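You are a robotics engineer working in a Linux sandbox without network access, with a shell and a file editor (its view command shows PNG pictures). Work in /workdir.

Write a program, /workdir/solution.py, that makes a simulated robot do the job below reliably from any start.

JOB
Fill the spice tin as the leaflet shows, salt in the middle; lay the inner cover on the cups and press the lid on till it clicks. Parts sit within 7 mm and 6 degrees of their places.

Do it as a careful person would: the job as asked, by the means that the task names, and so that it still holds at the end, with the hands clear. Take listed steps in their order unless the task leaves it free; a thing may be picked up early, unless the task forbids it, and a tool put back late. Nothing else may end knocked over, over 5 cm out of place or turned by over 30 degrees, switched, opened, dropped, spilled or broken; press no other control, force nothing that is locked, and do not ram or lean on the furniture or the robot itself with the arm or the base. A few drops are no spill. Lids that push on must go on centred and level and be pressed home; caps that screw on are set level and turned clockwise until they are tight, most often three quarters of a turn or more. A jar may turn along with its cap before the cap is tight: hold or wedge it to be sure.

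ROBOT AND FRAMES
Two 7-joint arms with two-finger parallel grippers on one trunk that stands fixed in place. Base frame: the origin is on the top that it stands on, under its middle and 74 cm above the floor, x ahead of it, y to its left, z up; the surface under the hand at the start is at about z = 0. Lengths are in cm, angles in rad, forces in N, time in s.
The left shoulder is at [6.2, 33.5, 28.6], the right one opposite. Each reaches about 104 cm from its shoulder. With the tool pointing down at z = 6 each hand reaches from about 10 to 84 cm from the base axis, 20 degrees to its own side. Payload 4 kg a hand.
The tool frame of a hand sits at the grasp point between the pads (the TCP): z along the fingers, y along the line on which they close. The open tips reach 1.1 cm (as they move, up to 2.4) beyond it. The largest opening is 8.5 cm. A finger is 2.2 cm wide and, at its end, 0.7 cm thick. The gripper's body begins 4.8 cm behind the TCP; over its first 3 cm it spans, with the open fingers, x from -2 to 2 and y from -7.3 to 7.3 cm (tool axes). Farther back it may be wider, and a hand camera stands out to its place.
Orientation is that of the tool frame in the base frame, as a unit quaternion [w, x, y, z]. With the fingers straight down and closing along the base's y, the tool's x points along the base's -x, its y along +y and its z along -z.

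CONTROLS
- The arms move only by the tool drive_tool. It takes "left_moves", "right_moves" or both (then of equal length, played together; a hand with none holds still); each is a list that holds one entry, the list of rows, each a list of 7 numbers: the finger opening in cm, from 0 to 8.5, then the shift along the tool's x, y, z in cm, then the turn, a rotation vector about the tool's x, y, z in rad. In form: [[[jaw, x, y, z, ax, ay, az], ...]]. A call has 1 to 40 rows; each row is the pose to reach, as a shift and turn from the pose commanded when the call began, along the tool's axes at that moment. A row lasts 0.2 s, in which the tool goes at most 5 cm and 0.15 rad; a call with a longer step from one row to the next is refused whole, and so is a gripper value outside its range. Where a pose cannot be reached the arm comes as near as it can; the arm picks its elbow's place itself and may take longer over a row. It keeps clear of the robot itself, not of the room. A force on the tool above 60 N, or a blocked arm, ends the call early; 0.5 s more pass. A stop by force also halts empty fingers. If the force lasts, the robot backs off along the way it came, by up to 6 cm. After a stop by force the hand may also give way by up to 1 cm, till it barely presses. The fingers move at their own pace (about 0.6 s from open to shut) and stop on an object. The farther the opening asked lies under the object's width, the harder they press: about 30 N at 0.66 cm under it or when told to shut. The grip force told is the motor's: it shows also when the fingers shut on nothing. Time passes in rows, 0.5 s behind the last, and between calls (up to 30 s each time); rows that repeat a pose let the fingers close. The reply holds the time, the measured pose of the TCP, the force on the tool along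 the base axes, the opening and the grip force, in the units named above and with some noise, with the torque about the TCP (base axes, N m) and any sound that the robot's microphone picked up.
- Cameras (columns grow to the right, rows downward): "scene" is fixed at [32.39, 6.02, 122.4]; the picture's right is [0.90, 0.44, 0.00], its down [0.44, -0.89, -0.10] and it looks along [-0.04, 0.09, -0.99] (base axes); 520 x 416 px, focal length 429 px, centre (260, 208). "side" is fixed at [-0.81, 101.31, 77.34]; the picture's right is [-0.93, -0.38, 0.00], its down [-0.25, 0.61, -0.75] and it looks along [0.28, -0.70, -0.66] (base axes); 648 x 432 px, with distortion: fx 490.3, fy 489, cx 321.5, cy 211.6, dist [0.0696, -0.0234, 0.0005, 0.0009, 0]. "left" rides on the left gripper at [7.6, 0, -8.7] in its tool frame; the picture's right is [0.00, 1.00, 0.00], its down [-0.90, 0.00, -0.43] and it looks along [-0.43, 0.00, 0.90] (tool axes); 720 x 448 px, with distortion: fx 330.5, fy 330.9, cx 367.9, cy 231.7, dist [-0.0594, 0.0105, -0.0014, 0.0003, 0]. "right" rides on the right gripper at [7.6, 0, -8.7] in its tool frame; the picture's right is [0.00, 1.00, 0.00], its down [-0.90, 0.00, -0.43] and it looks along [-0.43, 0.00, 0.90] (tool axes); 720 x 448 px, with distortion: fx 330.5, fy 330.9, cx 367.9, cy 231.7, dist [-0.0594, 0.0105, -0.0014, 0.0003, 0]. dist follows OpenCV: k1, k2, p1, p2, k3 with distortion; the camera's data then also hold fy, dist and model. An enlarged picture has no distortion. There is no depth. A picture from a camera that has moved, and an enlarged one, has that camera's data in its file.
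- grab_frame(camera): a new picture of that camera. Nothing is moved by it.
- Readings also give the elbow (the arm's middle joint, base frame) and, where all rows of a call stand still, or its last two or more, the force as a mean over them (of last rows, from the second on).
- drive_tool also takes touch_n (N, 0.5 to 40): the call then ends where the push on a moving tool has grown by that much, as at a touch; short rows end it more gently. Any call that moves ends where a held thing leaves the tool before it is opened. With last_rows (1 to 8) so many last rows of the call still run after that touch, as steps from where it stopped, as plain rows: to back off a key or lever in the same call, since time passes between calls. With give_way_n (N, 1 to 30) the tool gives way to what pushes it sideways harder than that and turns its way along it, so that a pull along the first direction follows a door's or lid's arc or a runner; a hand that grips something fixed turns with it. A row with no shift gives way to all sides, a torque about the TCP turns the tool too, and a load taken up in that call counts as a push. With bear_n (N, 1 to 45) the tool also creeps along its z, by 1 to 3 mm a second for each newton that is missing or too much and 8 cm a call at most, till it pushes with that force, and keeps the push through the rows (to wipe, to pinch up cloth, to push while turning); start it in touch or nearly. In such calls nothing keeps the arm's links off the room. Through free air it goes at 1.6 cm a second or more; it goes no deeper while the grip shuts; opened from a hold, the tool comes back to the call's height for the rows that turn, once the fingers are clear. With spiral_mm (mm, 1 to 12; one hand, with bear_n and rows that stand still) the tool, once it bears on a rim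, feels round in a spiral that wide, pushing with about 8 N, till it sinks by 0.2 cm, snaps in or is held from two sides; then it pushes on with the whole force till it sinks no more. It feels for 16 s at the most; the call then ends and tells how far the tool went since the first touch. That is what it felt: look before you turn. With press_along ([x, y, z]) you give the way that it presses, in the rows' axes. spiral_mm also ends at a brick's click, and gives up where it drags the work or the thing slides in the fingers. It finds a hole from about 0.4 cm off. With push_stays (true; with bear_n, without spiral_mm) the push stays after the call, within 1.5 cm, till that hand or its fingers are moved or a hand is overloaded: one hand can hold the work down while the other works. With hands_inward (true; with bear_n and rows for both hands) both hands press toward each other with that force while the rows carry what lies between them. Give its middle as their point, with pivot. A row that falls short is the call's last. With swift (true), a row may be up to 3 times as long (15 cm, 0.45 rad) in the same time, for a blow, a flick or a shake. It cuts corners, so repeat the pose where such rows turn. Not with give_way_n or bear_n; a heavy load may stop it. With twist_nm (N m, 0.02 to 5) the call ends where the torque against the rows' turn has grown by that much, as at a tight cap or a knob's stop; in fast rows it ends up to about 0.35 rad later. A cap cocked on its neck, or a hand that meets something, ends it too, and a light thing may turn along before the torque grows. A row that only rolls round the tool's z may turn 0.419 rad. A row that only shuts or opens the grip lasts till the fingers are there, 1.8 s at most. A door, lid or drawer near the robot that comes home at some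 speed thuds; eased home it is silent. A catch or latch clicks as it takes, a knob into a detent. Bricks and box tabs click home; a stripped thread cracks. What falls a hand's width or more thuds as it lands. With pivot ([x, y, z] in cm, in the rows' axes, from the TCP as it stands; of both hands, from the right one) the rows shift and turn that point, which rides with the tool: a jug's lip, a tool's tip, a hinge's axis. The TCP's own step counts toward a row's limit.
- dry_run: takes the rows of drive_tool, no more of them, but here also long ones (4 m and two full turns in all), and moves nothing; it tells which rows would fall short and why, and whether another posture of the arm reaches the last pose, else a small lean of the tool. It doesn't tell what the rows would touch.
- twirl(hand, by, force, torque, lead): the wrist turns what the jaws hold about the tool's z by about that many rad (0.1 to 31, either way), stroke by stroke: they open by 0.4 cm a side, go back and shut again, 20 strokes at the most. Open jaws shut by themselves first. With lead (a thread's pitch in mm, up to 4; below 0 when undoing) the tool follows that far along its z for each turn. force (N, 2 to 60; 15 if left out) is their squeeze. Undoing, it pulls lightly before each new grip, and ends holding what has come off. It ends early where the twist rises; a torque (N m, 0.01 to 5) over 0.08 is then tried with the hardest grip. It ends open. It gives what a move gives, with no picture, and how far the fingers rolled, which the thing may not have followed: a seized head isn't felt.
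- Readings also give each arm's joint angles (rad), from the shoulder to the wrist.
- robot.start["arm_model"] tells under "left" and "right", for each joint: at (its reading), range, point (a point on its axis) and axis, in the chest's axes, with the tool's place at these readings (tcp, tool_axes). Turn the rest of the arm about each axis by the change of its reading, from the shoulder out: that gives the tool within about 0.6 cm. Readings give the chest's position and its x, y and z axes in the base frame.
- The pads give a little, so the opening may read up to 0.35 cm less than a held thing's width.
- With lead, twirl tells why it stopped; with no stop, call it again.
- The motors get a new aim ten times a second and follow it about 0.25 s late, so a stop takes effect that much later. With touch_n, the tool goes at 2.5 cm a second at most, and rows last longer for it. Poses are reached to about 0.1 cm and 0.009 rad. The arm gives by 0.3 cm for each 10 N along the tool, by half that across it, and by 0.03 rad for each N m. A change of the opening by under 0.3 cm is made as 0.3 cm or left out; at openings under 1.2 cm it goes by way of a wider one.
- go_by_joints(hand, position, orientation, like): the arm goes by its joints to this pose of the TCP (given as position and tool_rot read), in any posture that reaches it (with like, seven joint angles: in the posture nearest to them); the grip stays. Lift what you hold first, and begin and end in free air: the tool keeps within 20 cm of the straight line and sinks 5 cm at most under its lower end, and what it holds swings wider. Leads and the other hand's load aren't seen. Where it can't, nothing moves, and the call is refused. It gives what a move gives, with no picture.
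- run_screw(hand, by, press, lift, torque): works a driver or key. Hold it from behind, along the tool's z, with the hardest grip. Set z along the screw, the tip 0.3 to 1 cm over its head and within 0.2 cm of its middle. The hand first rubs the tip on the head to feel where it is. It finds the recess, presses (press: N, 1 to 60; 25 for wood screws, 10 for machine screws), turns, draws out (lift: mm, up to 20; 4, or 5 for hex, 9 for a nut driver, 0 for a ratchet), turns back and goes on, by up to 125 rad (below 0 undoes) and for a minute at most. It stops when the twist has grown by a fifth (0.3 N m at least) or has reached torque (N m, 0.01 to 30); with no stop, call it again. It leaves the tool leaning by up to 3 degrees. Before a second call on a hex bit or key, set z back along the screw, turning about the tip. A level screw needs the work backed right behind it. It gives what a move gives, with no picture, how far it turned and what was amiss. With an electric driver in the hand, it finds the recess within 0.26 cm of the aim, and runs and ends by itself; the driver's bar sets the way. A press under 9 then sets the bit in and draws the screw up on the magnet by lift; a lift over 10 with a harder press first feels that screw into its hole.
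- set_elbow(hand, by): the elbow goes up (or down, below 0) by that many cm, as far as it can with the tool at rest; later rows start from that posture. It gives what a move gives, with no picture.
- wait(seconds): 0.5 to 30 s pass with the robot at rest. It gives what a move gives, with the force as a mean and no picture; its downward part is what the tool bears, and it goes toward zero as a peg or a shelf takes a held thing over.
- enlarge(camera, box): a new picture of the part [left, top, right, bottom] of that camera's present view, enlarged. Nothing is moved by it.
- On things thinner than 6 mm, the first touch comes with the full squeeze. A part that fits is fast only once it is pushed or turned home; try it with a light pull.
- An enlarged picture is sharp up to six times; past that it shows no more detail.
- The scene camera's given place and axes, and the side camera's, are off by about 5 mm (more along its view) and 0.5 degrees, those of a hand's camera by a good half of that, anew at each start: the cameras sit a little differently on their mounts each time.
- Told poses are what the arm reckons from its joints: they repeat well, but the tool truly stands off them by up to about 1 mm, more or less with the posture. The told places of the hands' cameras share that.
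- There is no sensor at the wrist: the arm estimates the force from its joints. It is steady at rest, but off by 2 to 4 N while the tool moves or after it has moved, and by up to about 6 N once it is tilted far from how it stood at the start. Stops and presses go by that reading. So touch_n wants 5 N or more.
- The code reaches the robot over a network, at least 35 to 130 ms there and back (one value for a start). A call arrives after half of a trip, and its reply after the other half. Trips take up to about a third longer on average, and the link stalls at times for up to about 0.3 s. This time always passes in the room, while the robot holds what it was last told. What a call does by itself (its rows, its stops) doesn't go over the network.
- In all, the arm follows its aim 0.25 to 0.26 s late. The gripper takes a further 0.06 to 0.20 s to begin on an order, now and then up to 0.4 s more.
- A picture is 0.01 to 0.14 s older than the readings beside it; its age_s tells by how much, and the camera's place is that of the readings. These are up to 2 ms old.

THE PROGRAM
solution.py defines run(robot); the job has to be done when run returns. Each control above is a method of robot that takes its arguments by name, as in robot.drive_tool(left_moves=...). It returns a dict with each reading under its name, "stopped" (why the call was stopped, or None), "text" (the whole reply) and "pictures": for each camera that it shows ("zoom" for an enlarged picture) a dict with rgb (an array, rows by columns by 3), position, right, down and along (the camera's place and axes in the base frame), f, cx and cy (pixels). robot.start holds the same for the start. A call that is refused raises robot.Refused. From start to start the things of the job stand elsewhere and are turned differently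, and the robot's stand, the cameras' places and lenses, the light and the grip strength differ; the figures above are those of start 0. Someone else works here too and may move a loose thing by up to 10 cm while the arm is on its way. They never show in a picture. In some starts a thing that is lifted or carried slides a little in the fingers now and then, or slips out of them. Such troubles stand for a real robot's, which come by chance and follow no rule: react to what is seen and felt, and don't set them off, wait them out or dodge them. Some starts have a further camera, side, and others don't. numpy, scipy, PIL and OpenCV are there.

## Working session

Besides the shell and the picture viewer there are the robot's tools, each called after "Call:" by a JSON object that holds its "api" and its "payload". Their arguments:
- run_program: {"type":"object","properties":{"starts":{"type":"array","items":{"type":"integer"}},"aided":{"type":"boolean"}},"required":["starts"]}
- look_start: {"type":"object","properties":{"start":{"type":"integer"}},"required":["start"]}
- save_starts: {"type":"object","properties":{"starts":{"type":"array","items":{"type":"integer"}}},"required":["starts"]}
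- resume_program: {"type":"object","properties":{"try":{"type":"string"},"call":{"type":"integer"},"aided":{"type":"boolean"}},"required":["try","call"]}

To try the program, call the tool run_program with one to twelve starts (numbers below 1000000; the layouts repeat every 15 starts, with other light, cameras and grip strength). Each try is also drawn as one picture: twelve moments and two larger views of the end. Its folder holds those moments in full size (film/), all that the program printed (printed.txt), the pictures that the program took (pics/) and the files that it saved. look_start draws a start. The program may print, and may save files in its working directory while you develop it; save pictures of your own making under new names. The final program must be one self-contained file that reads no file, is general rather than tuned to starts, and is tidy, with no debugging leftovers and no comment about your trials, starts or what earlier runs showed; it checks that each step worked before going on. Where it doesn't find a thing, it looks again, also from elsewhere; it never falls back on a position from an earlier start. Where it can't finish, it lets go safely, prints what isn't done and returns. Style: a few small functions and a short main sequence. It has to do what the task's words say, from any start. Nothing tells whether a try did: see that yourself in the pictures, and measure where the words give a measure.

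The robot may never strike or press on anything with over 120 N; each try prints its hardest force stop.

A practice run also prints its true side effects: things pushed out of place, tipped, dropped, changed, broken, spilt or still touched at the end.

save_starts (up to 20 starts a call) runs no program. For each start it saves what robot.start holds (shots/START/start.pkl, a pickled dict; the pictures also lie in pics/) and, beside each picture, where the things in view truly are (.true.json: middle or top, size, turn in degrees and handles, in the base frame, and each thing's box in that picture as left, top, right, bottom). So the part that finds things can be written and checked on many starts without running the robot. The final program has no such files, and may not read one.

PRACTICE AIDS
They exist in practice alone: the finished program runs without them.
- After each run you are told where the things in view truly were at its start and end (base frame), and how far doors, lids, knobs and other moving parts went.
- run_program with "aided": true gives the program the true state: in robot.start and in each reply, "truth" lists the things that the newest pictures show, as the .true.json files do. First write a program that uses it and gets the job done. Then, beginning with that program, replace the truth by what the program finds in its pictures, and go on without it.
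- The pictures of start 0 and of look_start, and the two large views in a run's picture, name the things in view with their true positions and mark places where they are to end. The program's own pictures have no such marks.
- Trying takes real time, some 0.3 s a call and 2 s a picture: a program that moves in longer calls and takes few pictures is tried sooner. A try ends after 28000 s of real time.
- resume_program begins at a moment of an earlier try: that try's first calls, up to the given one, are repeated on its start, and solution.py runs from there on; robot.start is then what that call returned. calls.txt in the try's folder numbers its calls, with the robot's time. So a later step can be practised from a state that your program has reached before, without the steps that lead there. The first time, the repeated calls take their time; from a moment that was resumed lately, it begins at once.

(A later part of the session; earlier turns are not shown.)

```bash
cd /workdir; ls; ls dev; wc -l dev/*.py; cat dev/main.py | sed -n 1,420p
```

```text
dev
pics
runs
shots
solution.py
start0
__pycache__
col1.py
col2.py
cols.pkl
det1.py
dets.pkl
drop.py
drop_stop.py
ev1.py
ev2.py
ev3.py
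fit1.py
fits.pkl
lg.py
lg.sh
lib.py
m.py
m1.png
m2.png
main.py
main_v1.py
main_v2.py
mapv.py
mont.py
off.py
part1.py
part2.py
plot.py
polar.py
pose3d.py
proto.py
pv.py
raw.py
scenes1.png
scenes2.png
slips.py
t1.py
t3d.py
two.py
vis0.py
wrap.py
    15 dev/col1.py
    10 dev/col2.py
    44 dev/det1.py
    28 dev/drop.py
    23 dev/drop_stop.py
    25 dev/ev1.py
    11 dev/ev2.py
    16 dev/ev3.py
    52 dev/fit1.py
     8 dev/lg.py
    47 dev/lib.py
     9 dev/m.py
   810 dev/main.py
   762 dev/main_v1.py
   790 dev/main_v2.py
     9 dev/mapv.py
    23 dev/mont.py
    16 dev/off.py
   242 dev/part1.py
   519 dev/part2.py
    13 dev/plot.py
    21 dev/polar.py
    44 dev/pose3d.py
   304 dev/proto.py
    14 dev/pv.py
    15 dev/raw.py
    14 dev/slips.py
    13 dev/t1.py
    28 dev/t3d.py
    28 dev/two.py
    39 dev/vis0.py
    58 dev/wrap.py
  4050 total
"""Fill the spice tin as the leaflet shows, lay the inner cover on the cups and press the lid home.

Lengths are in cm and angles in rad. A pose is [x, y, z, heading, lean]: the place of the TCP, the
way that the camera side of the hand faces, and how far the wrist leans toward that side.
"""
import itertools
from collections import namedtuple
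from contextlib import suppress

import cv2
import numpy as np
from scipy.ndimage import gaussian_filter1d, maximum_filter1d
from scipy.optimize import least_squares
from scipy.spatial.transform import Rotation

RING = ["coriander", "chilli", "turmeric", "cumin", "fennel", "mustard"]  # clockwise, chilli at the back
CUPS = RING + ["salt"]
COLOURS = {"coriander": (153, 131, 90), "chilli": (117, 49, 43), "turmeric": (178, 126, 52),
           "cumin": (107, 71, 50), "fennel": (91, 112, 55), "mustard": (42, 39, 37), "salt": (183, 180, 170)}

# Outer size, the round edge that the cameras measure, where the pads hold it, its height in the tin.
Shape = namedtuple("Shape", "radius height edge_radius edge_z hold_z hold_width seat_z")
CUP = Shape(2.85, 4.5, 2.71, 4.5, 3.9, 5.7, 0.4)
TIN = Shape(9.15, 7.4, 8.99, 7.4, None, None, None)
COVER = Shape(8.7, 1.9, 8.65, 0.35, 1.4, 1.85, 4.9)
LID = Shape(9.6, 3.8, 9.25, 1.6, 3.0, 2.75, 6.35)
SHAPES = {**dict.fromkeys(CUPS, CUP), "tin": TIN, "cover": COVER, "lid": LID}
LEAFLET_HALF_WIDTH, LEAFLET_DEPTH, LEAFLET_HEIGHT = 21.0, 19.3, 26.5

RING_RADIUS = 6.0
CRUISE, INSPECT, PARK = 14.5, 17.0, 20.0  # heights of the TCP; at CRUISE a load clears the tin's rim
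CUP_RELEASE = 7.1  # height of the TCP at which the finger tips are just above the other cups' rims
PAD, TIPS, WRIST = 1.4, 2.35, 31.0  # from the TCP on to the pads' hold and the shut tips, and back to the wrist
UPPER_ARM, FOREARM = 42.0, 31.4
LEANS = np.array([0, 0.2, 0.35, 0.5, 0.6, -0.2, -0.35])
ATTEMPTS = 8


class Trouble(Exception):
    """A step did not work out."""


# ---------------------------------------------------------------- geometry

def unit(a):
    return np.stack([np.cos(a), np.sin(a)], -1)


def angle(v):
    return np.arctan2(v[..., 1], v[..., 0])


def norm(v):
    return np.linalg.norm(v, axis=-1)


def wrap(a):
    return (a + np.pi) % (2 * np.pi) - np.pi


def turns(count):
    return np.arange(count) * 2 * np.pi / count


def lattice(*ticks):
    return np.stack(np.meshgrid(*ticks, indexing="ij"), -1)


def join(xy, *rest):
    """Append coordinates to points, broadcasting them."""
    return np.stack(np.broadcast_arrays(xy[..., 0], xy[..., 1], *rest), -1).astype(float)


def shortfall(value, wanted):
    return np.maximum(wanted - value, 0)


def axes(poses):
    """The tool's axes, as the columns of a matrix for each pose."""
    angles = join(poses[..., 3:], np.pi).reshape(-1, 3)
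    return Rotation.from_euler("ZYX", angles).as_matrix().reshape(poses.shape[:-1] + (3, 3))


def at_height(poses, z):
    return join(poses, z, poses[..., 3], poses[..., 4])


def above(poses):
    return at_height(poses, np.maximum(poses[..., 2], CRUISE))


def holding(shape, xy, foot, heading, lean):
    """Poses that hold a thing which stands at xy with its foot at that height."""
    tcp = xy + PAD * np.sin(lean)[..., None] * unit(heading)
    return join(tcp, foot + shape.hold_z + PAD * np.cos(lean), heading, lean)


def gap_to_cylinder(points, xy, radius, top):
    return np.hypot(np.maximum(norm(points[..., :2] - xy) - radius, 0), np.maximum(points[..., 2] - top, 0))


# ---------------------------------------------------------------- vision

def sample(pic, xy, z):
    """Log colours that a picture shows at a 2-D array of points; NaN outside the picture."""
    ray = join(xy, z) - pic["position"]
    depth = np.maximum(ray @ pic["along"], 1e-3)
    x, y = ray @ pic["right"] / depth, ray @ pic["down"] / depth
    k1, k2, p1, p2, k3 = pic.get("dist", np.zeros(5))
    r2 = np.minimum(x * x + y * y, 4)
    gain = 1 + r2 * (k1 + r2 * (k2 + r2 * k3))
    u = pic["f"] * (x * gain + 2 * p1 * x * y + p2 * (r2 + 2 * x * x)) + pic["cx"]
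    v = pic.get("fy", pic["f"]) * (y * gain + 2 * p2 * x * y + p1 * (r2 + 2 * y * y)) + pic["cy"]
    return cv2.remap(np.log(pic["rgb"] + np.float32(20)), u.astype(np.float32), v.astype(np.float32),
                     cv2.INTER_LINEAR, borderValue=(np.nan,) * 3)


def view_grid(pic, cell):
    """Points that cover the part of the table that a picture shows."""
    height = pic["position"][2]
    ticks = np.arange(-min(1.3 * height, 75), min(1.3 * height, 75), cell)
    return (pic["position"] - height / pic["along"][2] * pic["along"])[:2] + lattice(ticks, ticks)


def slopes(pic, grid, z):
    """Gradients, as complex numbers, of blueness, greenness and brightness in a level plane."""
    red, green, blue = cv2.split(cv2.GaussianBlur(sample(pic, grid, z), (0, 0), 0.8))
    along_x, along_y = np.gradient([blue - red, green - red, 0.2 * (red + green + blue)], axis=(1, 2))
    return np.nan_to_num(along_x + 1j * along_y)


def ring_scores(pic, grid, shape):
    """How far round each grid point an edge of this shape runs, and how far it is bluer outside."""
    def correlate(field, kernel):
        return sum(cv2.filter2D(np.float32(part(field)), -1, np.float32(part(kernel))) for part in (np.real, np.imag))
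    cell = grid[1, 0, 0] - grid[0, 0, 0]
    reach = int(shape.edge_radius / cell) + 2
    offsets = lattice(*[np.arange(-reach, reach + 1) * cell] * 2)
    ring = np.maximum(1.2 * cell - np.abs(norm(offsets) - shape.edge_radius), 0)
    ring, outward = ring / ring.sum(), np.exp(1j * angle(offsets))
    slope = slopes(pic, grid, shape.edge_z)
    roundness = correlate((slope ** 2).sum(0) / ((np.abs(slope) ** 2).sum(0) + 0.04 ** 2), ring * outward ** 2)
    return roundness, correlate(slope[0] / np.hypot(np.abs(slope[0]), 0.06), ring * outward)


def spice_at(pic, xy, z):
    """The spice whose colour fills the cup at a place, or None."""
    def tone(colour):
        return np.r_[np.diff(colour), 0.25 * np.mean(colour)]
    colours = sample(pic, xy + np.linspace(0.5, 2.1, 5)[:, None, None] * unit(turns(24)), z).reshape(-1, 3)
    seen = tone(colours[np.argsort(colours.sum(1))][40:108].mean(0))
    misfit = {name: norm(seen - tone(np.log(np.add(colour, 20)))) for name, colour in COLOURS.items()}
    name = min(misfit, key=misfit.get)
    return name if misfit[name] < 0.25 else None


def identify(pic, shape, xy):
    """Name the round thing at a place. Only the lid has a black middle."""
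    if shape is CUP:
        return spice_at(pic, xy, CUP.edge_z)
    middle, around = np.median(sample(pic, xy + [[[0.6]], [[4.5]]] * unit(turns(24)), shape.edge_z)[..., 1], axis=1)
    names = {LID: "lid"} if middle < min(around - 0.4, np.log(110)) else {TIN: "tin", COVER: "cover"}
    return names.get(shape)


def detect(pic, tin=None):
    """Names and rough places of the things on the blue table and of cups in the tin, clearest last."""
    grid, found = view_grid(pic, 0.25), []
    for shape, needed in ((CUP, 0.68), (TIN, 0.55), (COVER, 0.55), (LID, 0.55)):
        roundness, bluer = ring_scores(pic, grid, shape)
        if shape is CUP and tin is not None:
            bluer[norm(grid - tin) < TIN.radius - CUP.radius + 0.5] = 1
        score = np.minimum(roundness, bluer)
        peaks = (score > needed) & (score == cv2.dilate(score, np.ones((25, 25))))
        found += [(s, identify(pic, shape, xy), xy) for s, xy in zip(score[peaks], grid[peaks])]
    return [(name, xy) for _, name, xy in sorted(found, key=lambda f: f[0]) if name]


def edge_strength(pic, shape, xy, z, spokes, radii):
    """Along spokes round a place: the bright line of a thin rim, or the step at a disc's edge."""
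    colours = sample(pic, xy + spokes[:, None] * radii[:, None], z)
    blur = max(0.05, norm(np.r_[xy, z] - pic["position"]) / pic["f"]) / (radii[1] - radii[0])
    if shape in (CUP, TIN):
        strength = -blur ** 2 * gaussian_filter1d(colours.min(-1), blur, order=2, mode="nearest")
    else:
        strength = 0.4 * blur * norm(gaussian_filter1d(colours, blur, axis=1, order=1, mode="nearest"))
    return np.nan_to_num(strength)


def fit_circle(pic, shape, xy, z, reaches=(0.9, 0.15)):
    """Centre and radius of the shape's edge near a place, at height z, and the share of it that shows."""
    spokes, step, radius = unit(turns(120)), 0.025, shape.edge_radius
    each = np.arange(len(spokes))
    for reach in reaches:
        radii = radius + np.arange(-2 * reach - 0.4, 2 * reach + 0.4, step)
        strength = edge_strength(pic, shape, xy, z, spokes, radii)
        votes = np.tanh(strength / 0.06)
        shifts = reach * lattice(*[np.linspace(-1, 1, 21)] * 2, np.linspace(-0.4, 0.4, 9)).reshape(-1, 3)
        ahead = shifts[:, :2] @ spokes.T
        meets = ahead + np.sqrt((radius + shifts[:, 2:]) ** 2 - norm(shifts[:, :2])[:, None] ** 2 + ahead ** 2)
        widened = maximum_filter1d(votes, 1 + 2 * int(reach / 40 / step))
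        best = widened[each, np.rint((meets - radii[0]) / step).astype(int)].sum(1).argmax()
        peak = np.where(np.abs(radii - meets[best, :, None]) < 0.1, strength, -np.inf).argmax(1)
        points, weights = xy + spokes * radii[peak, None], votes[each, peak].clip(0)
        xy, radius = xy + shifts[best, :2], radius + shifts[best, 2]
    fit = least_squares(lambda c: weights * (norm(points - c[:2]) - c[2]), np.r_[xy, radius], loss="cauchy", f_scale=0.03).x
    return fit[:2], fit[2], np.mean(weights * (np.abs(norm(points - fit[:2]) - fit[2]) < 0.05))


def measure(pic, shape, xy, foot=0.0, needed=0.35):
    """The exact place of a level thing near xy with its foot at that height, or None if it is not there."""
    centre, radius, share = fit_circle(pic, shape, xy, foot + shape.edge_z)
    return centre if share > needed and abs(radius - shape.edge_radius) < 0.2 else None


def find_leaflet(pics):
    """The middle of the leaflet's lower edge and the way from there to its back, as [x, y, angle]."""
    across, up = np.linspace(-0.9, 0.9, 12), np.linspace(0.05, 0.7, 6)
    outline = np.array([(u, 0, 0, -1) for u in across] + [(side, v, side, 0) for side in (-1, 1) for v in up])
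    slant = np.hypot(LEAFLET_DEPTH, LEAFLET_HEIGHT)

    def whiteness(pic, poses, margin):
        u = outline[:, :1] * LEAFLET_HALF_WIDTH + margin * outline[:, 2:3]
        v = outline[:, 1:2] + margin * outline[:, 3:] / slant
        xy = poses[:, None, :2] + u * unit(poses[:, 2:] + np.pi / 2) + v * LEAFLET_DEPTH * unit(poses[:, 2:])
        return sample(pic, xy, np.maximum(v[:, 0], 0) * LEAFLET_HEIGHT).min(-1)

    polar = lattice(np.arange(-2, 2, 0.05), np.arange(21, 85, 3), np.arange(-1, 1.1, 0.17)).reshape(-1, 3)
    poses = join(polar[:, 1:2] * unit(polar[:, 0]), polar[:, 0] + polar[:, 2])
    for margin in (3, 1.6, 0.9, 0.6):
        score = sum(np.nansum(np.tanh(3 * (whiteness(pic, poses, -margin) - whiteness(pic, poses, margin))), 1) for pic in pics)
        poses = poses[np.argsort(-score)[:100]]
        best = poses[0]
        poses = (poses[:, None] + margin * lattice(*[np.linspace(-1, 1, 5)] * 3).reshape(-1, 3) * [0.8, 0.8, 0.04]).reshape(-1, 3)
    return best


def square_to_table(pic, way):
    """The direction along the table's edges that is nearest to a given one."""
    slope = slopes(pic, view_grid(pic, 0.5), 0)[0]
    offsets = wrap(4 * (np.angle(slope) - way)) / 4
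    votes, bounds = np.histogram(offsets, 180, (-np.pi / 4, np.pi / 4), weights=np.abs(slope) ** 2)
    votes = gaussian_filter1d(votes, 2, mode="wrap") * (np.abs(bounds[1:]) < 0.3)
    return way + bounds[votes.argmax():][:2].mean()


# ---------------------------------------------------------------- the room and the hands

class Room:
    """The robot's last readings, and where the things were last seen."""

    def __init__(self, robot):
        self.robot, self.readings, self.clicked = robot, dict(robot.start), False
        self.hands = [Hand(self, "right"), Hand(self, "left")]
        pics = [robot.start["pictures"][camera] for camera in ("scene", "right", "left")]
        self.leaflet = find_leaflet(pics)
        self.back = square_to_table(pics[0], self.leaflet[2])
        self.at, self.lost, self.free_spots = {}, set(SHAPES), None
        for pic in pics:
            self.note(pic)

    def call(self, control, **arguments):
        try:
            reply = getattr(self.robot, control)(**arguments)
        except self.robot.Refused as refusal:
            raise Trouble(f"{control} was refused: {refusal}") from refusal
        self.readings.update(reply)
        self.clicked |= any(line.startswith("heard") and ("snap" in line or "click" in line) for line in reply["text"].splitlines())
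        return reply

    def note(self, pic):
        """Keep track of what a picture shows, leaving out the leaflet's drawings and what is held."""
        seen = {}
        for name, xy in detect(pic, self.at.get("tin")):
            sight = np.linspace(pic["position"], np.r_[xy, SHAPES[name].edge_z], 60)
            if self.gap_to_leaflet(sight).min() > 0 and all(hand.load != name for hand in self.hands):
                seen[name] = xy
        for name in sorted(seen, key="tin".__ne__):
            if name in self.lost or norm(seen[name] - self.at[name]) > 2:
                self.put(name, seen[name])
        return seen

    def put(self, name, xy):
        if name == "tin":
            for inside in filter(self.in_tin, self.at):
                self.at[inside] = self.at[inside] + xy - self.at["tin"]
        self.at[name] = xy
        self.lost.discard(name)

    def in_tin(self, name):
        return name != "tin" and "tin" in self.at and norm(self.at[name] - self.at["tin"]) < TIN.radius - 1

    def foot(self, name):
        return SHAPES[name].seat_z if self.in_tin(name) else 0

    def slot(self, name):
        """The way from the tin's middle to a thing's place in the leaflet."""
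        return RING_RADIUS * unit(self.back + (1 - RING.index(name)) * np.pi / 3) if name in RING else np.zeros(2)

    def seat(self, name):
        """A thing's place in the tin; that of a cup gives way a little to the other cups."""
        spots = self.slot(name) + lattice(*[np.linspace(-0.4, 0.4, 33)] * 2).reshape(-1, 2)
        cost = norm(spots - self.slot(name)) ** 2 + 50 * shortfall(RING_RADIUS, norm(spots)) ** 2
        for other in filter(self.in_tin, CUPS if name in CUPS else []):
            if other != name:
                cost += 10 * shortfall(norm(self.at["tin"] + spots - self.at[other]), RING_RADIUS) ** 2
        return self.at["tin"] + spots[cost.argmin()]

    def gap_to_leaflet(self, points):
        offset, z = points[..., :2] - self.leaflet[:2], points[..., 2]
        behind, aside = offset @ unit(self.leaflet[2]), offset @ unit(self.leaflet[2] + np.pi / 2)
        over_face = (z * LEAFLET_DEPTH - behind * LEAFLET_HEIGHT) / np.hypot(LEAFLET_DEPTH, LEAFLET_HEIGHT)
        return np.max([over_face, np.abs(aside) - LEAFLET_HALF_WIDTH, z - LEAFLET_HEIGHT], 0)

    def gap_to_fixtures(self, points):
        """Distance to the leaflet, the wall behind it, the robot's mast and its arms' pedestals."""
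        wall = LEAFLET_DEPTH + 3 - (points[..., :2] - self.leaflet[:2]) @ unit(self.leaflet[2])
        posts = [((0, 0), 5, 10), ((-5, 0), 4, 11), ((0, 0), 3, 200)] + [(h.shoulder[:2], 5, 34) for h in self.hands]
        return np.min([wall, self.gap_to_leaflet(points)] + [gap_to_cylinder(points, *post) for post in posts], 0)

    def gap_to_things(self, points, but):
        return np.min([gap_to_cylinder(points, xy, *SHAPES[name][:2]) for name, xy in self.at.items() if name not in but], 0)


class Hand:
    """One arm with its gripper and camera."""

    def __init__(self, room, side):
        self.room, self.side = room, side
        self.shoulder = np.add(room.robot.start["arm_model"][side]["point"][0][:2] + [0], room.readings["chest position"])
        self.jaw, self.camera_shift, self.parked, self.setbacks = 8.5, np.zeros(3), False, 0
        self.load = self.load_offset = None

    def read(self, key):
        return np.array(self.room.readings[f"{self.side}_{key}"])

    def rotation(self):
        return Rotation.from_quat(np.roll(self.read("tool_rot"), -1))

    def pose(self):
        return np.r_[self.read("position"), self.rotation().as_euler("ZYX")[:2]]

    def lean(self):
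        return LEANS[np.abs(LEANS - self.pose()[4]).argmin()]

    def other(self):
        return next(hand for hand in self.room.hands if hand is not self)

    def picture(self):
        pic = self.room.call("grab_frame", camera=self.side)["pictures"][self.side]
        return {**pic, "position": pic["position"] + self.rotation().apply(self.camera_shift)}

    def wrist(self, poses):
        return poses[..., :3] - WRIST * axes(poses)[..., 2] - self.shoulder

    def twist(self, poses):
        return wrap(poses[..., 3] - angle(self.wrist(poses)))

    def slack(self, poses):
        """About how many cm the arm is from its limits, from turning over, from the mast and the other arm."""
        wrist = self.wrist(poses)
        span, out = norm(wrist), norm(wrist[..., :2])
        spread = np.arccos(np.clip((UPPER_ARM ** 2 + span ** 2 - FOREARM ** 2) / (2 * UPPER_ARM * span), -1, 1))
        nearest = np.clip(-wrist[..., :2] @ self.shoulder[:2] / out ** 2, 0, 1)[..., None] * wrist[..., :2]
        return np.min([span - 25.3, 72 - span, 10 * (2.75 - np.abs(self.twist(poses))), 10 * (2.7 - np.abs(angle(wrist))),
                       40 * (np.arctan2(out, wrist[..., 2]) - spread), norm(self.shoulder[:2] + nearest) - 8.5,
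                       norm(wrist + self.shoulder - self.other().shoulder) - 16], 0)

    def clearance(self, poses, jaw, but=None):
        """Room round the hand and its load, taken as balls; the loose things count if `but` is given."""
        half = [(0.7, jaw / 2 + 0.35, 1.4, 0.6), (-0.7, jaw / 2 + 0.35, 1.4, 0.6), (0, jaw / 2 + 1, -1.5, 1.3),
                (0, 5.3, -5.5, 2.2), (5, 2.5, -17, 3)]
        balls = np.array(half + [(x, -y, z, r) for x, y, z, r in half] +
                         [(0, 0, -8, 4), (8.3, 0, -10, 2.5), (0, 0, -16, 4.7), (0, 0, -23, 4.7), (0, 0, -WRIST, 4.7)])
        points = poses[..., None, :3] + np.einsum("...ij,bj->...bi", axes(poses), balls[:, :3])
        gap = self.room.gap_to_fixtures(points)
        if but is not None:
            gap = np.minimum(gap, self.room.gap_to_things(points, but))
        gap = (gap - balls[:, 3]).min(-1)
        if self.load:
            shape = SHAPES[self.load]
            edge = join(poses[..., None, :2] + shape.radius * unit(turns(12)), poses[..., 2:3] - shape.hold_z - PAD)
            gap = np.minimum(gap, self.room.gap_to_fixtures(edge).min(-1) - 0.5)
        return gap

    def strain(self, poses, jaw, but=None):
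        """A cost for working at each pose; infinite where the hand can't be there or above it."""
        slack = np.minimum(self.slack(poses), self.slack(above(poses)))
        gap = np.minimum(self.clearance(poses, jaw, but), self.clearance(above(poses), jaw))
        cost = 2 * shortfall(gap, 3) + shortfall(slack, 3) + 0.5 * np.abs(self.twist(poses)) + 12 * np.abs(poses[..., 4])
        return np.where((slack > 0) & (gap > 0.2), cost + 0.03 * norm(self.wrist(poses)), np.inf)

    def route(self, goal):
        """A path to above the goal: an arc round the shoulder, bent to keep clear of everything."""
        ends = above(np.array([self.pose(), goal]))
        wrists = self.wrist(ends)
        t = np.linspace(0, 1, 25)[:, None]
        arc = np.c_[1 - t, t] @ np.c_[angle(wrists), norm(wrists[:, :2]), ends[:, 2], self.twist(ends), ends[:, 4]]
        bends, best, random = np.c_[3 * t * (1 - t) ** 2, 3 * t ** 2 * (1 - t)], np.zeros((2, 5)), np.random.default_rng()
        for spread in (1, 1, 0.6, 0.4, 0.25, 0.15):
            tries = best + np.linspace(0, spread, 150)[:, None, None] * random.normal(size=(150, 2, 5)) * [0.5, 25, 12, 2, 0]
            azimuth, out, z, twist, lean = np.moveaxis(arc + bends @ tries, -1, 0)
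            tcp = self.shoulder[:2] + out[..., None] * unit(azimuth) - WRIST * np.sin(lean)[..., None] * unit(azimuth + twist)
            paths = above(join(tcp, z, azimuth + twist, lean))
            gap = np.minimum(self.clearance(paths, self.jaw), norm(tcp - self.other().pose()[:2]) - 16)
            cost = norm(np.diff(paths, axis=1) * [1, 1, 2, 5, 0]).sum(1)
            cost += (shortfall(gap, 5) ** 2 + 30 * shortfall(gap, 1) + 10 * shortfall(self.slack(paths), 1) ** 2).sum(1)
            choice = cost.argmin()
            best = tries[choice]
        return paths[choice] if gap[choice].min() > min(0.2, gap[choice, 0] - 0.1) else None

    def rows(self, path):
        back = self.rotation().inv()
        turn = (back * Rotation.from_matrix(axes(path))).as_rotvec()
        for previous, this in zip(turn, turn[1:]):
            if norm(this - previous) > np.pi:  # past half a circle, keep turning the same way round
                this *= 1 - 2 * np.pi / norm(this)
        return np.c_[np.full(len(path), self.jaw), back.apply(path[:, :3] - self.read("position")), turn].tolist()

    def drive(self, rows, **options):
```

```bash
cd /workdir; sed -n 420,900p dev/main.py
```

```text
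    def drive(self, rows, **options):
        """Play rows and tell whether they were stopped; a load that has left the fingers is Trouble."""
        stopped = self.room.call("drive_tool", **{f"{self.side}_moves": [rows]}, **options)["stopped"]
        if self.load and (self.read("grip_width") < SHAPES[self.load].hold_width - 0.5 or "left the tool" in (stopped or "")):
            name, self.load = self.load, None
            self.room.at[name] = self.pose()[:2]
            self.room.lost.add(name)
            raise Trouble(f"the {name} is not in the fingers")
        return bool(stopped)

    def set_jaw(self, jaw):
        self.jaw = jaw
        self.drive([[jaw, 0, 0, 0, 0, 0, 0]] * 3)

    def follow(self, path, pace, **options):
        """Go through poses at so many cm a row, easing in and out; tell whether the last was reached."""
        path = np.vstack([self.pose(), path])
        path[:, 3] = np.unwrap(path[:, 3])
        steps = np.diff(path, axis=0)
        rows_to = np.r_[0, np.cumsum(np.maximum(norm(steps[:, :3]) / pace, norm(steps[:, 3:]) / 0.12) + 1e-6)]
        calls = int(np.ceil(max(rows_to[-1] / 36, norm(steps[:, 3:]).sum() / 2.6)))
        speed = np.r_[0.3, 0.7, np.ones(int(rows_to[-1] / calls)), 0.7, 0.3]
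        self.parked = False
        for call in range(calls):
            marks = (call + np.cumsum(speed) / speed.sum()) * rows_to[-1] / calls
            if self.drive(self.rows(np.stack([np.interp(marks, rows_to, part) for part in path.T], 1)), **options):
                return False
        return norm(self.pose()[:3] - path[-1, :3]) < 1.2

    def move(self, path, pace, **options):
        if not self.follow(path, pace, **options):
            self.setbacks += 1
            raise Trouble(f"the {self.side} hand did not get where it was sent")

    def feel_down(self, pose, pace, enough):
        """Sink toward a pose until a touch; tell whether that was low enough. An early touch is tried again."""
        for _ in range(2):
            self.follow(pose, pace, touch_n=6)
            if self.pose()[2] < enough:
                return True
        return False

    def rise(self):
        if self.pose()[2] < CRUISE - 0.5:
            self.move(above(self.pose()), 2)

    def raise_elbow(self):
        """Bring the elbow back over the line from shoulder to wrist, where the planning takes it to be."""
        aside = unit(angle(self.wrist(self.pose())) + np.pi / 2)
        if abs((self.read("elbow") - self.shoulder)[:2] @ aside) > 12:
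            self.room.call("set_elbow", hand=self.side, by=30)

    def travel(self, poses, costs):
        """Go above the cheapest pose that the arm can get to, and return that pose."""
        self.rise()
        self.raise_elbow()
        poses, costs = poses.reshape(-1, 5), costs.ravel()
        for goal in poses[np.argsort(costs)[:min(12, np.isfinite(costs).sum())]]:
            path = self.route(goal)
            rows = path is not None and self.rows(np.vstack([path, goal]))
            if rows and "every row is in reach" in self.room.call("dry_run", **{f"{self.side}_moves": [rows]})["text"]:
                self.move(path, 3.5)
                return goal
        self.setbacks += 1
        raise Trouble(f"the {self.side} hand finds no way")

    def go_above(self, poses, costs):
        self.other().park()
        return self.travel(poses, costs)

    def park(self):
        """Stand off to the side, away from the tin and the other arm."""
        if not self.parked:
            azimuth, out = lattice(np.arange(-2.6, 2.6, 0.1), [28, 36]).reshape(-1, 2).T
            poses = join(self.shoulder[:2] + out[:, None] * unit(azimuth), PARK, azimuth, 0)
            away = np.minimum(norm(poses[:, :2] - self.room.at.get("tin", self.room.leaflet[:2])), 50)
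            away += np.minimum(norm(poses[:, :2] - self.other().shoulder[:2]), 70)
            cramped = shortfall(self.clearance(poses, self.jaw), 6)
            self.travel(poses, self.strain(poses, self.jaw) + 3 * np.abs(azimuth) + 3 * cramped - 0.5 * away)
            self.parked = True


def cheapest(options):
    """The best of several (hand, poses, costs); a hand that has been held up counts for less."""
    return min(options, key=lambda option: option[2].min() + 10 * option[0].setbacks)


def hand_at_work(room):
    return min(room.hands, key=lambda hand: hand.parked + 2 * hand.setbacks)


# ---------------------------------------------------------------- looking

def find(room, name):
    """Make sure that a thing's place is known, looking for it from ever farther off where it was."""
    azimuth, out = lattice(np.arange(-2.6, 2.6, 0.15), np.arange(30, 66, 7)).reshape(-1, 2).T
    last, visited = room.at.get(name, room.at.get("tin", np.array([30, 0]))), []
    while name in room.lost:
        options = []
        for hand in room.hands:
            poses = join(hand.shoulder[:2] + out[:, None] * unit(azimuth), PARK, azimuth, 0)
            costs = hand.strain(poses, 8.5) + norm(poses[:, :2] - last)
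            costs[np.any([norm(poses[:, :2] - xy) < 15 for xy in visited] + [norm(poses[:, :2] - last) > 55], 0)] = np.inf
            options.append((hand, poses, costs))
        hand, poses, costs = cheapest(options)
        if np.isinf(costs.min()):
            raise Trouble(f"the {name} is nowhere to be seen")
        visited.append(poses[costs.argmin(), :2])
        hand.jaw = 8.5
        with suppress(Trouble):
            hand.go_above(poses, costs)
        room.note(room.call("grab_frame", camera="scene")["pictures"]["scene"])
        room.note(hand.picture())


def locate(room, pic, name):
    """Measure a thing exactly; it is Trouble if it is no longer where it was."""
    was, foot = room.at[name], room.foot(name)
    xy = measure(pic, SHAPES[name], was if foot else room.note(pic).get(name, was), foot)
    if xy is None or (name in CUPS and spice_at(pic, xy, CUP.edge_z) != name):
        room.lost.add(name)
        raise Trouble(f"the {name} is not where it was")
    room.put(name, xy)
    if norm(xy - was) > 2.2:
        raise Trouble(f"the {name} has moved")
    return xy


def look_into_tin(hand, twist=0.0):
    """A picture of the whole tin from above its middle."""
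    find(hand.room, "tin")
    poses = join(hand.room.at["tin"], INSPECT, turns(24), 0)
    hand.jaw = 8.5
    hand.go_above(poses, hand.strain(poses, 8.5) + 5 * np.abs(hand.twist(poses) - twist))
    return hand.picture()


def calibrate(hand):
    """Work out how the camera sits on the hand, from three looks at the tin with the hand turned between."""
    room, terms, misses = hand.room, [], []
    for twist in (np.pi / 2, 0, -np.pi / 2):
        pic = look_into_tin(hand, twist)
        centre, radius, share = fit_circle(pic, TIN, room.at["tin"], TIN.edge_z, (2.2, 0.5, 0.15))
        if share < 0.5:
            room.lost.add("tin")
            room.note(pic)
            raise Trouble("the tin is not where it was")
        rim = pic["position"] + (np.r_[centre, TIN.edge_z] - pic["position"]) * TIN.edge_radius / radius
        terms += [np.c_[hand.rotation().as_matrix(), -np.eye(3, 2)]]
        misses += [np.r_[0, 0, TIN.edge_z] - rim]
    terms, misses = np.vstack(terms), np.concatenate(misses)
    shift, tin = np.split(np.linalg.lstsq(terms, misses, rcond=None)[0], [3])
    if np.abs(terms @ np.r_[shift, tin] - misses).max() > 0.2:
        raise Trouble("the looks at the tin disagree")
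    hand.camera_shift += shift
    room.put("tin", tin)


def inspect(hand, name):
    """Measure the tin and what lies in it, and tell whether the named thing does."""
    room, pic = hand.room, look_into_tin(hand)
    if name != "lid" or measure(pic, LID, room.at["tin"], LID.seat_z) is None:
        locate(room, pic, "tin")
    for other in filter(room.in_tin, CUPS) if name in CUPS else [name]:
        shape = SHAPES[other]
        xy = measure(pic, shape, room.at[other if shape is CUP else "tin"], shape.seat_z, 0.5)
        if xy is not None and (shape is not CUP or spice_at(pic, xy, CUP.seat_z + CUP.edge_z) == other):
            room.put(other, xy)
        elif other == name and room.in_tin(name):
            room.lost.add(name)
    return room.in_tin(name) and name not in room.lost


def check_load(hand, pic):
    """Where the held thing's foot is in the tool frame; it is Trouble if that has slid in the fingers."""
    expected = hand.pose()[:3] + hand.rotation().apply(hand.load_offset)
    xy = measure(pic, SHAPES[hand.load], expected[:2], expected[2])
    if xy is None or norm(xy - expected[:2]) > 0.25:
        raise Trouble(f"the {hand.load} has slid in the fingers")
    return hand.rotation().inv().apply(np.r_[xy, expected[2]] - hand.pose()[:3])


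# ---------------------------------------------------------------- handling

def seat_poses(room, name, lean):
    """Poses that set a thing into the tin; beside a ring cup the fingers fit only along the wall."""
    headings = angle(room.slot(name)) + turns(2) if name in RING else turns(24)
    poses = holding(SHAPES[name], room.at["tin"] + room.slot(name), SHAPES[name].seat_z, headings, lean)
    return at_height(poses, CUP_RELEASE) if name in CUPS else poses


def delivers(hand, name, lean):
    """Whether the hand can set the thing into the tin when it holds it with that lean."""
    poses = seat_poses(hand.room, name, lean)
    return (lean == 0 or name not in CUPS) and np.isfinite(hand.strain(poses, SHAPES[name].hold_width)).any()


def grips(hand, name, xy, foot, leans):
    """Poses that take a thing at xy, and their costs; a grip that can't go on into the tin costs more."""
    shape = SHAPES[name]
    poses = holding(shape, xy[..., None, None, :], foot, turns(24), leans[:, None])
    detour = np.array([[0 if delivers(hand, name, lean) else 15] for lean in leans])
    return poses, hand.strain(poses, shape.hold_width + 1.8, [name]) + detour


def pick_up(hand, name, poses, costs):
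    room, shape, foot = hand.room, SHAPES[name], hand.room.foot(name)
    hand.jaw = shape.hold_width + 1.8
    heading, lean = hand.go_above(poses, costs)[3:]
    for height in (3.5, 0):
        pose = holding(shape, locate(room, hand.picture(), name), foot + height, heading, lean)
        if not hand.follow(np.array([at_height(pose, pose[2] + 1.5), pose]), 1.5, touch_n=8) and hand.pose()[2] > pose[2] + 0.3:
            raise Trouble(f"something is in the way of the grip on the {name}")
    hand.load = name
    hand.set_jaw(shape.hold_width - 1)
    xy = measure(hand.picture(), shape, room.at[name], foot)
    if xy is None or norm(xy - room.at[name]) > 0.5 or hand.read("grip_width") > shape.hold_width + 0.4:
        let_go(hand, room.at[name])
        raise Trouble(f"the grip on the {name} is not right")
    hand.load_offset = hand.rotation().inv().apply(np.r_[xy, foot] - hand.pose()[:3])
    hand.rise()
    hand.load_offset = check_load(hand, hand.picture())


def let_go(hand, xy):
    name, hand.load = hand.load, None
    hand.set_jaw(SHAPES[name].hold_width + 0.55)
    hand.room.put(name, xy)
    hand.rise()


def set_down(hand):
    """Put the load on a free spot of the table from which a hand can take it into the tin."""
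    room, name, shape = hand.room, hand.load, SHAPES[hand.load]
    spots = join(room.free_spots, 0)
    free = np.minimum(room.gap_to_things(spots, [name]), room.gap_to_fixtures(spots)) - shape.radius
    spots, free = spots[free > 1.5, :2], free[free > 1.5]
    onward = [grips(other, name, spots, 0, LEANS[:1])[1].min((1, 2)) + 10 * other.setbacks for other in room.hands]
    costs = 0.2 * norm(spots - hand.pose()[:2]) + 2 * shortfall(free, 6) + 2 * np.min(onward, 0).clip(0, 40)
    poses = holding(shape, spots[:, None], 0, turns(12), hand.lean())
    pose = hand.go_above(poses, hand.strain(poses, shape.hold_width + 1, [name]) + costs[:, None])
    hand.move(at_height(pose, pose[2] + 2.5), 2)
    hand.follow(at_height(pose, pose[2] - 0.5), 0.25, touch_n=6)
    let_go(hand, pose[:2])


def press_home(hand):
    """Push the held lid straight down, harder each time, and tell whether it clicked."""
    for force in (25, 35, 45):
        if not hand.room.clicked:
            hand.follow(hand.pose() - [0, 0, 3.4, 0, 0], 0.1, touch_n=force)
    return hand.room.clicked


def set_into_tin(hand):
    """Lower the load to its seat and let go of it there."""
    room, name, shape = hand.room, hand.load, SHAPES[hand.load]
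    poses = seat_poses(room, name, hand.lean())
    pose = hand.go_above(poses, hand.strain(poses, hand.jaw))
    pic = hand.picture()
    check_load(hand, pic)
    if shape is CUP:
        locate(room, pic, "tin")
    elif norm(room.at["tin"] - room.note(pic).get("tin", room.at["tin"])) > 2:
        raise Trouble("the tin has moved")
    seat, offset = room.seat(name), hand.rotation().apply(hand.load_offset)
    pose[:2] = seat - offset[:2]
    rim, seated = TIN.height - offset[2], shape.seat_z - offset[2]
    if shape is CUP:
        off_wall = pose - np.r_[0.05 * room.slot(name), 0, 0, 0]
        path = np.array([at_height(off_wall, rim + 0.5), at_height(off_wall, rim - 1), at_height(pose, rim - 1.5)])
        arrived = hand.feel_down(path, 0.5, rim - 1.2) and hand.feel_down(pose, 0.3, pose[2] + 0.35)
    else:
        hand.move(at_height(pose, rim + 0.8), 1)
        hand.move(at_height(pose, rim + 0.5), 0.1)
        arrived = hand.feel_down(at_height(pose, seated + 0.25), 0.2, seated + 0.45) and (
            press_home(hand) if shape is LID else hand.feel_down(at_height(pose, seated - 0.5), 0.08, seated + 0.12))
    if not arrived:
        raise Trouble(f"the {name} caught on its way in")
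    let_go(hand, seat)


def reseat(room, name):
    """Take a cup that stands wrongly in the tin by the inside of its rim, and set it on its seat."""
    places = np.array([room.at[name], room.seat(name)])
    outward = places - room.at["tin"]
    headings = np.where(norm(outward) > 2, angle(outward), angle(max(outward, key=norm)))
    headings[1] = headings[0] + wrap(2 * (headings[1] - headings[0])) / 2
    poses = join(places, CUP.seat_z + CUP.height - 0.6 + TIPS, headings + turns(2)[:, None], 0)
    hand, poses, costs = cheapest([(hand, poses, hand.strain(poses, 4.6).sum(1) + 5 * hand.parked) for hand in room.hands])
    hand.jaw = 1.5
    start = hand.go_above(poses[:, 0], costs)
    goal, lift = poses[norm(poses[:, 0] - start).argmin(), 1], 0.2 if norm(places[1] - places[0]) < 1 else 5.5
    hand.move(at_height(start, start[2] + 2), 2)
    if not hand.feel_down(start, 0.3, start[2] + 0.3):
        raise Trouble(f"the fingers do not get into the {name}")
    hand.set_jaw(4.6)
    hand.move(at_height(np.array([start, goal]), start[2] + lift), min(lift, 1))
    hand.feel_down(goal, 0.3, goal[2] + 0.3)
    hand.set_jaw(2.8)
    room.put(name, goal[:2])
    hand.rise()
    return hand


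def fetch(room, name):
    """Take a thing into the tin, or to where it can be taken on from, and return the hand that did."""
    hand, poses, costs = cheapest([(hand, *grips(hand, name, room.at[name], room.foot(name), LEANS)) for hand in room.hands])
    if name not in CUPS:
        inspect(hand, name)
    pick_up(hand, name, poses, costs)
    (set_into_tin if delivers(hand, name, hand.lean()) else set_down)(hand)
    return hand


def put_in(room, name):
    """Bring a cup to its place in the tin, from wherever it is, until the camera shows it there."""
    hand = hand_at_work(room)
    for _ in range(6):
        find(room, name)
        if not room.in_tin(name):
            hand = fetch(room, name)
        elif inspect(hand, name):
            if norm(room.at[name] - room.seat(name)) < (0.3 if name in RING else 0.45):
                return
            hand = reseat(room, name)
    raise Trouble(f"the {name} does not stay in its place")


def put_on(room, name):
    """Lay the cover on the cups, or press the lid on till it clicks, and see that it sits there."""
    hand = hand_at_work(room)
    for _ in range(4):
        if (name in room.lost or room.in_tin(name)) and inspect(hand, name) and (name == "cover" or room.clicked):
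            return
        if room.clicked:
            break
        find(room, name)
        hand = fetch(room, name)
    raise Trouble(f"the {name} is not seen in its place")


# ---------------------------------------------------------------- the job

def free_hands(room):
    """Set down what is held and lift the hands clear."""
    for hand in room.hands:
        if hand.load:
            set_down(hand)
        hand.rise()


def persist(room, step, *arguments):
    """Do a step; after a mishap, get the hands free and begin it again from what is seen then."""
    for hand in room.hands:
        hand.setbacks = 0
    for _ in range(ATTEMPTS):
        try:
            free_hands(room)
            return step(*arguments)
        except Trouble as trouble:
            reason = trouble
    raise reason


def survey(room):
    """Find every thing, and the stretch of table between them."""
    for hand in room.hands:
        hand.park()
    room.note(room.call("grab_frame", camera="scene")["pictures"]["scene"])
    for name in sorted(SHAPES, key="tin".__ne__):
        find(room, name)
    pairs = np.array(list(itertools.combinations(room.at.values(), 2)))
    room.free_spots = np.unique(np.linspace(pairs[:, 0], pairs[:, 1], 12).reshape(-1, 2).round(), axis=0)


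def run(robot):
    room, to_do = Room(robot), CUPS + ["cover", "lid"]
    try:
        persist(room, survey, room)
        for hand in room.hands:
            persist(room, calibrate, hand)
        while to_do:
            room.clicked = False
            persist(room, put_in if to_do[0] in CUPS else put_on, room, to_do[0])
            to_do.pop(0)
    except Trouble as trouble:
        print(f"Not in place: {', '.join(to_do)} ({trouble}).")
    for hand in room.hands:
        with suppress(Trouble):
            persist(room, hand.park)
```

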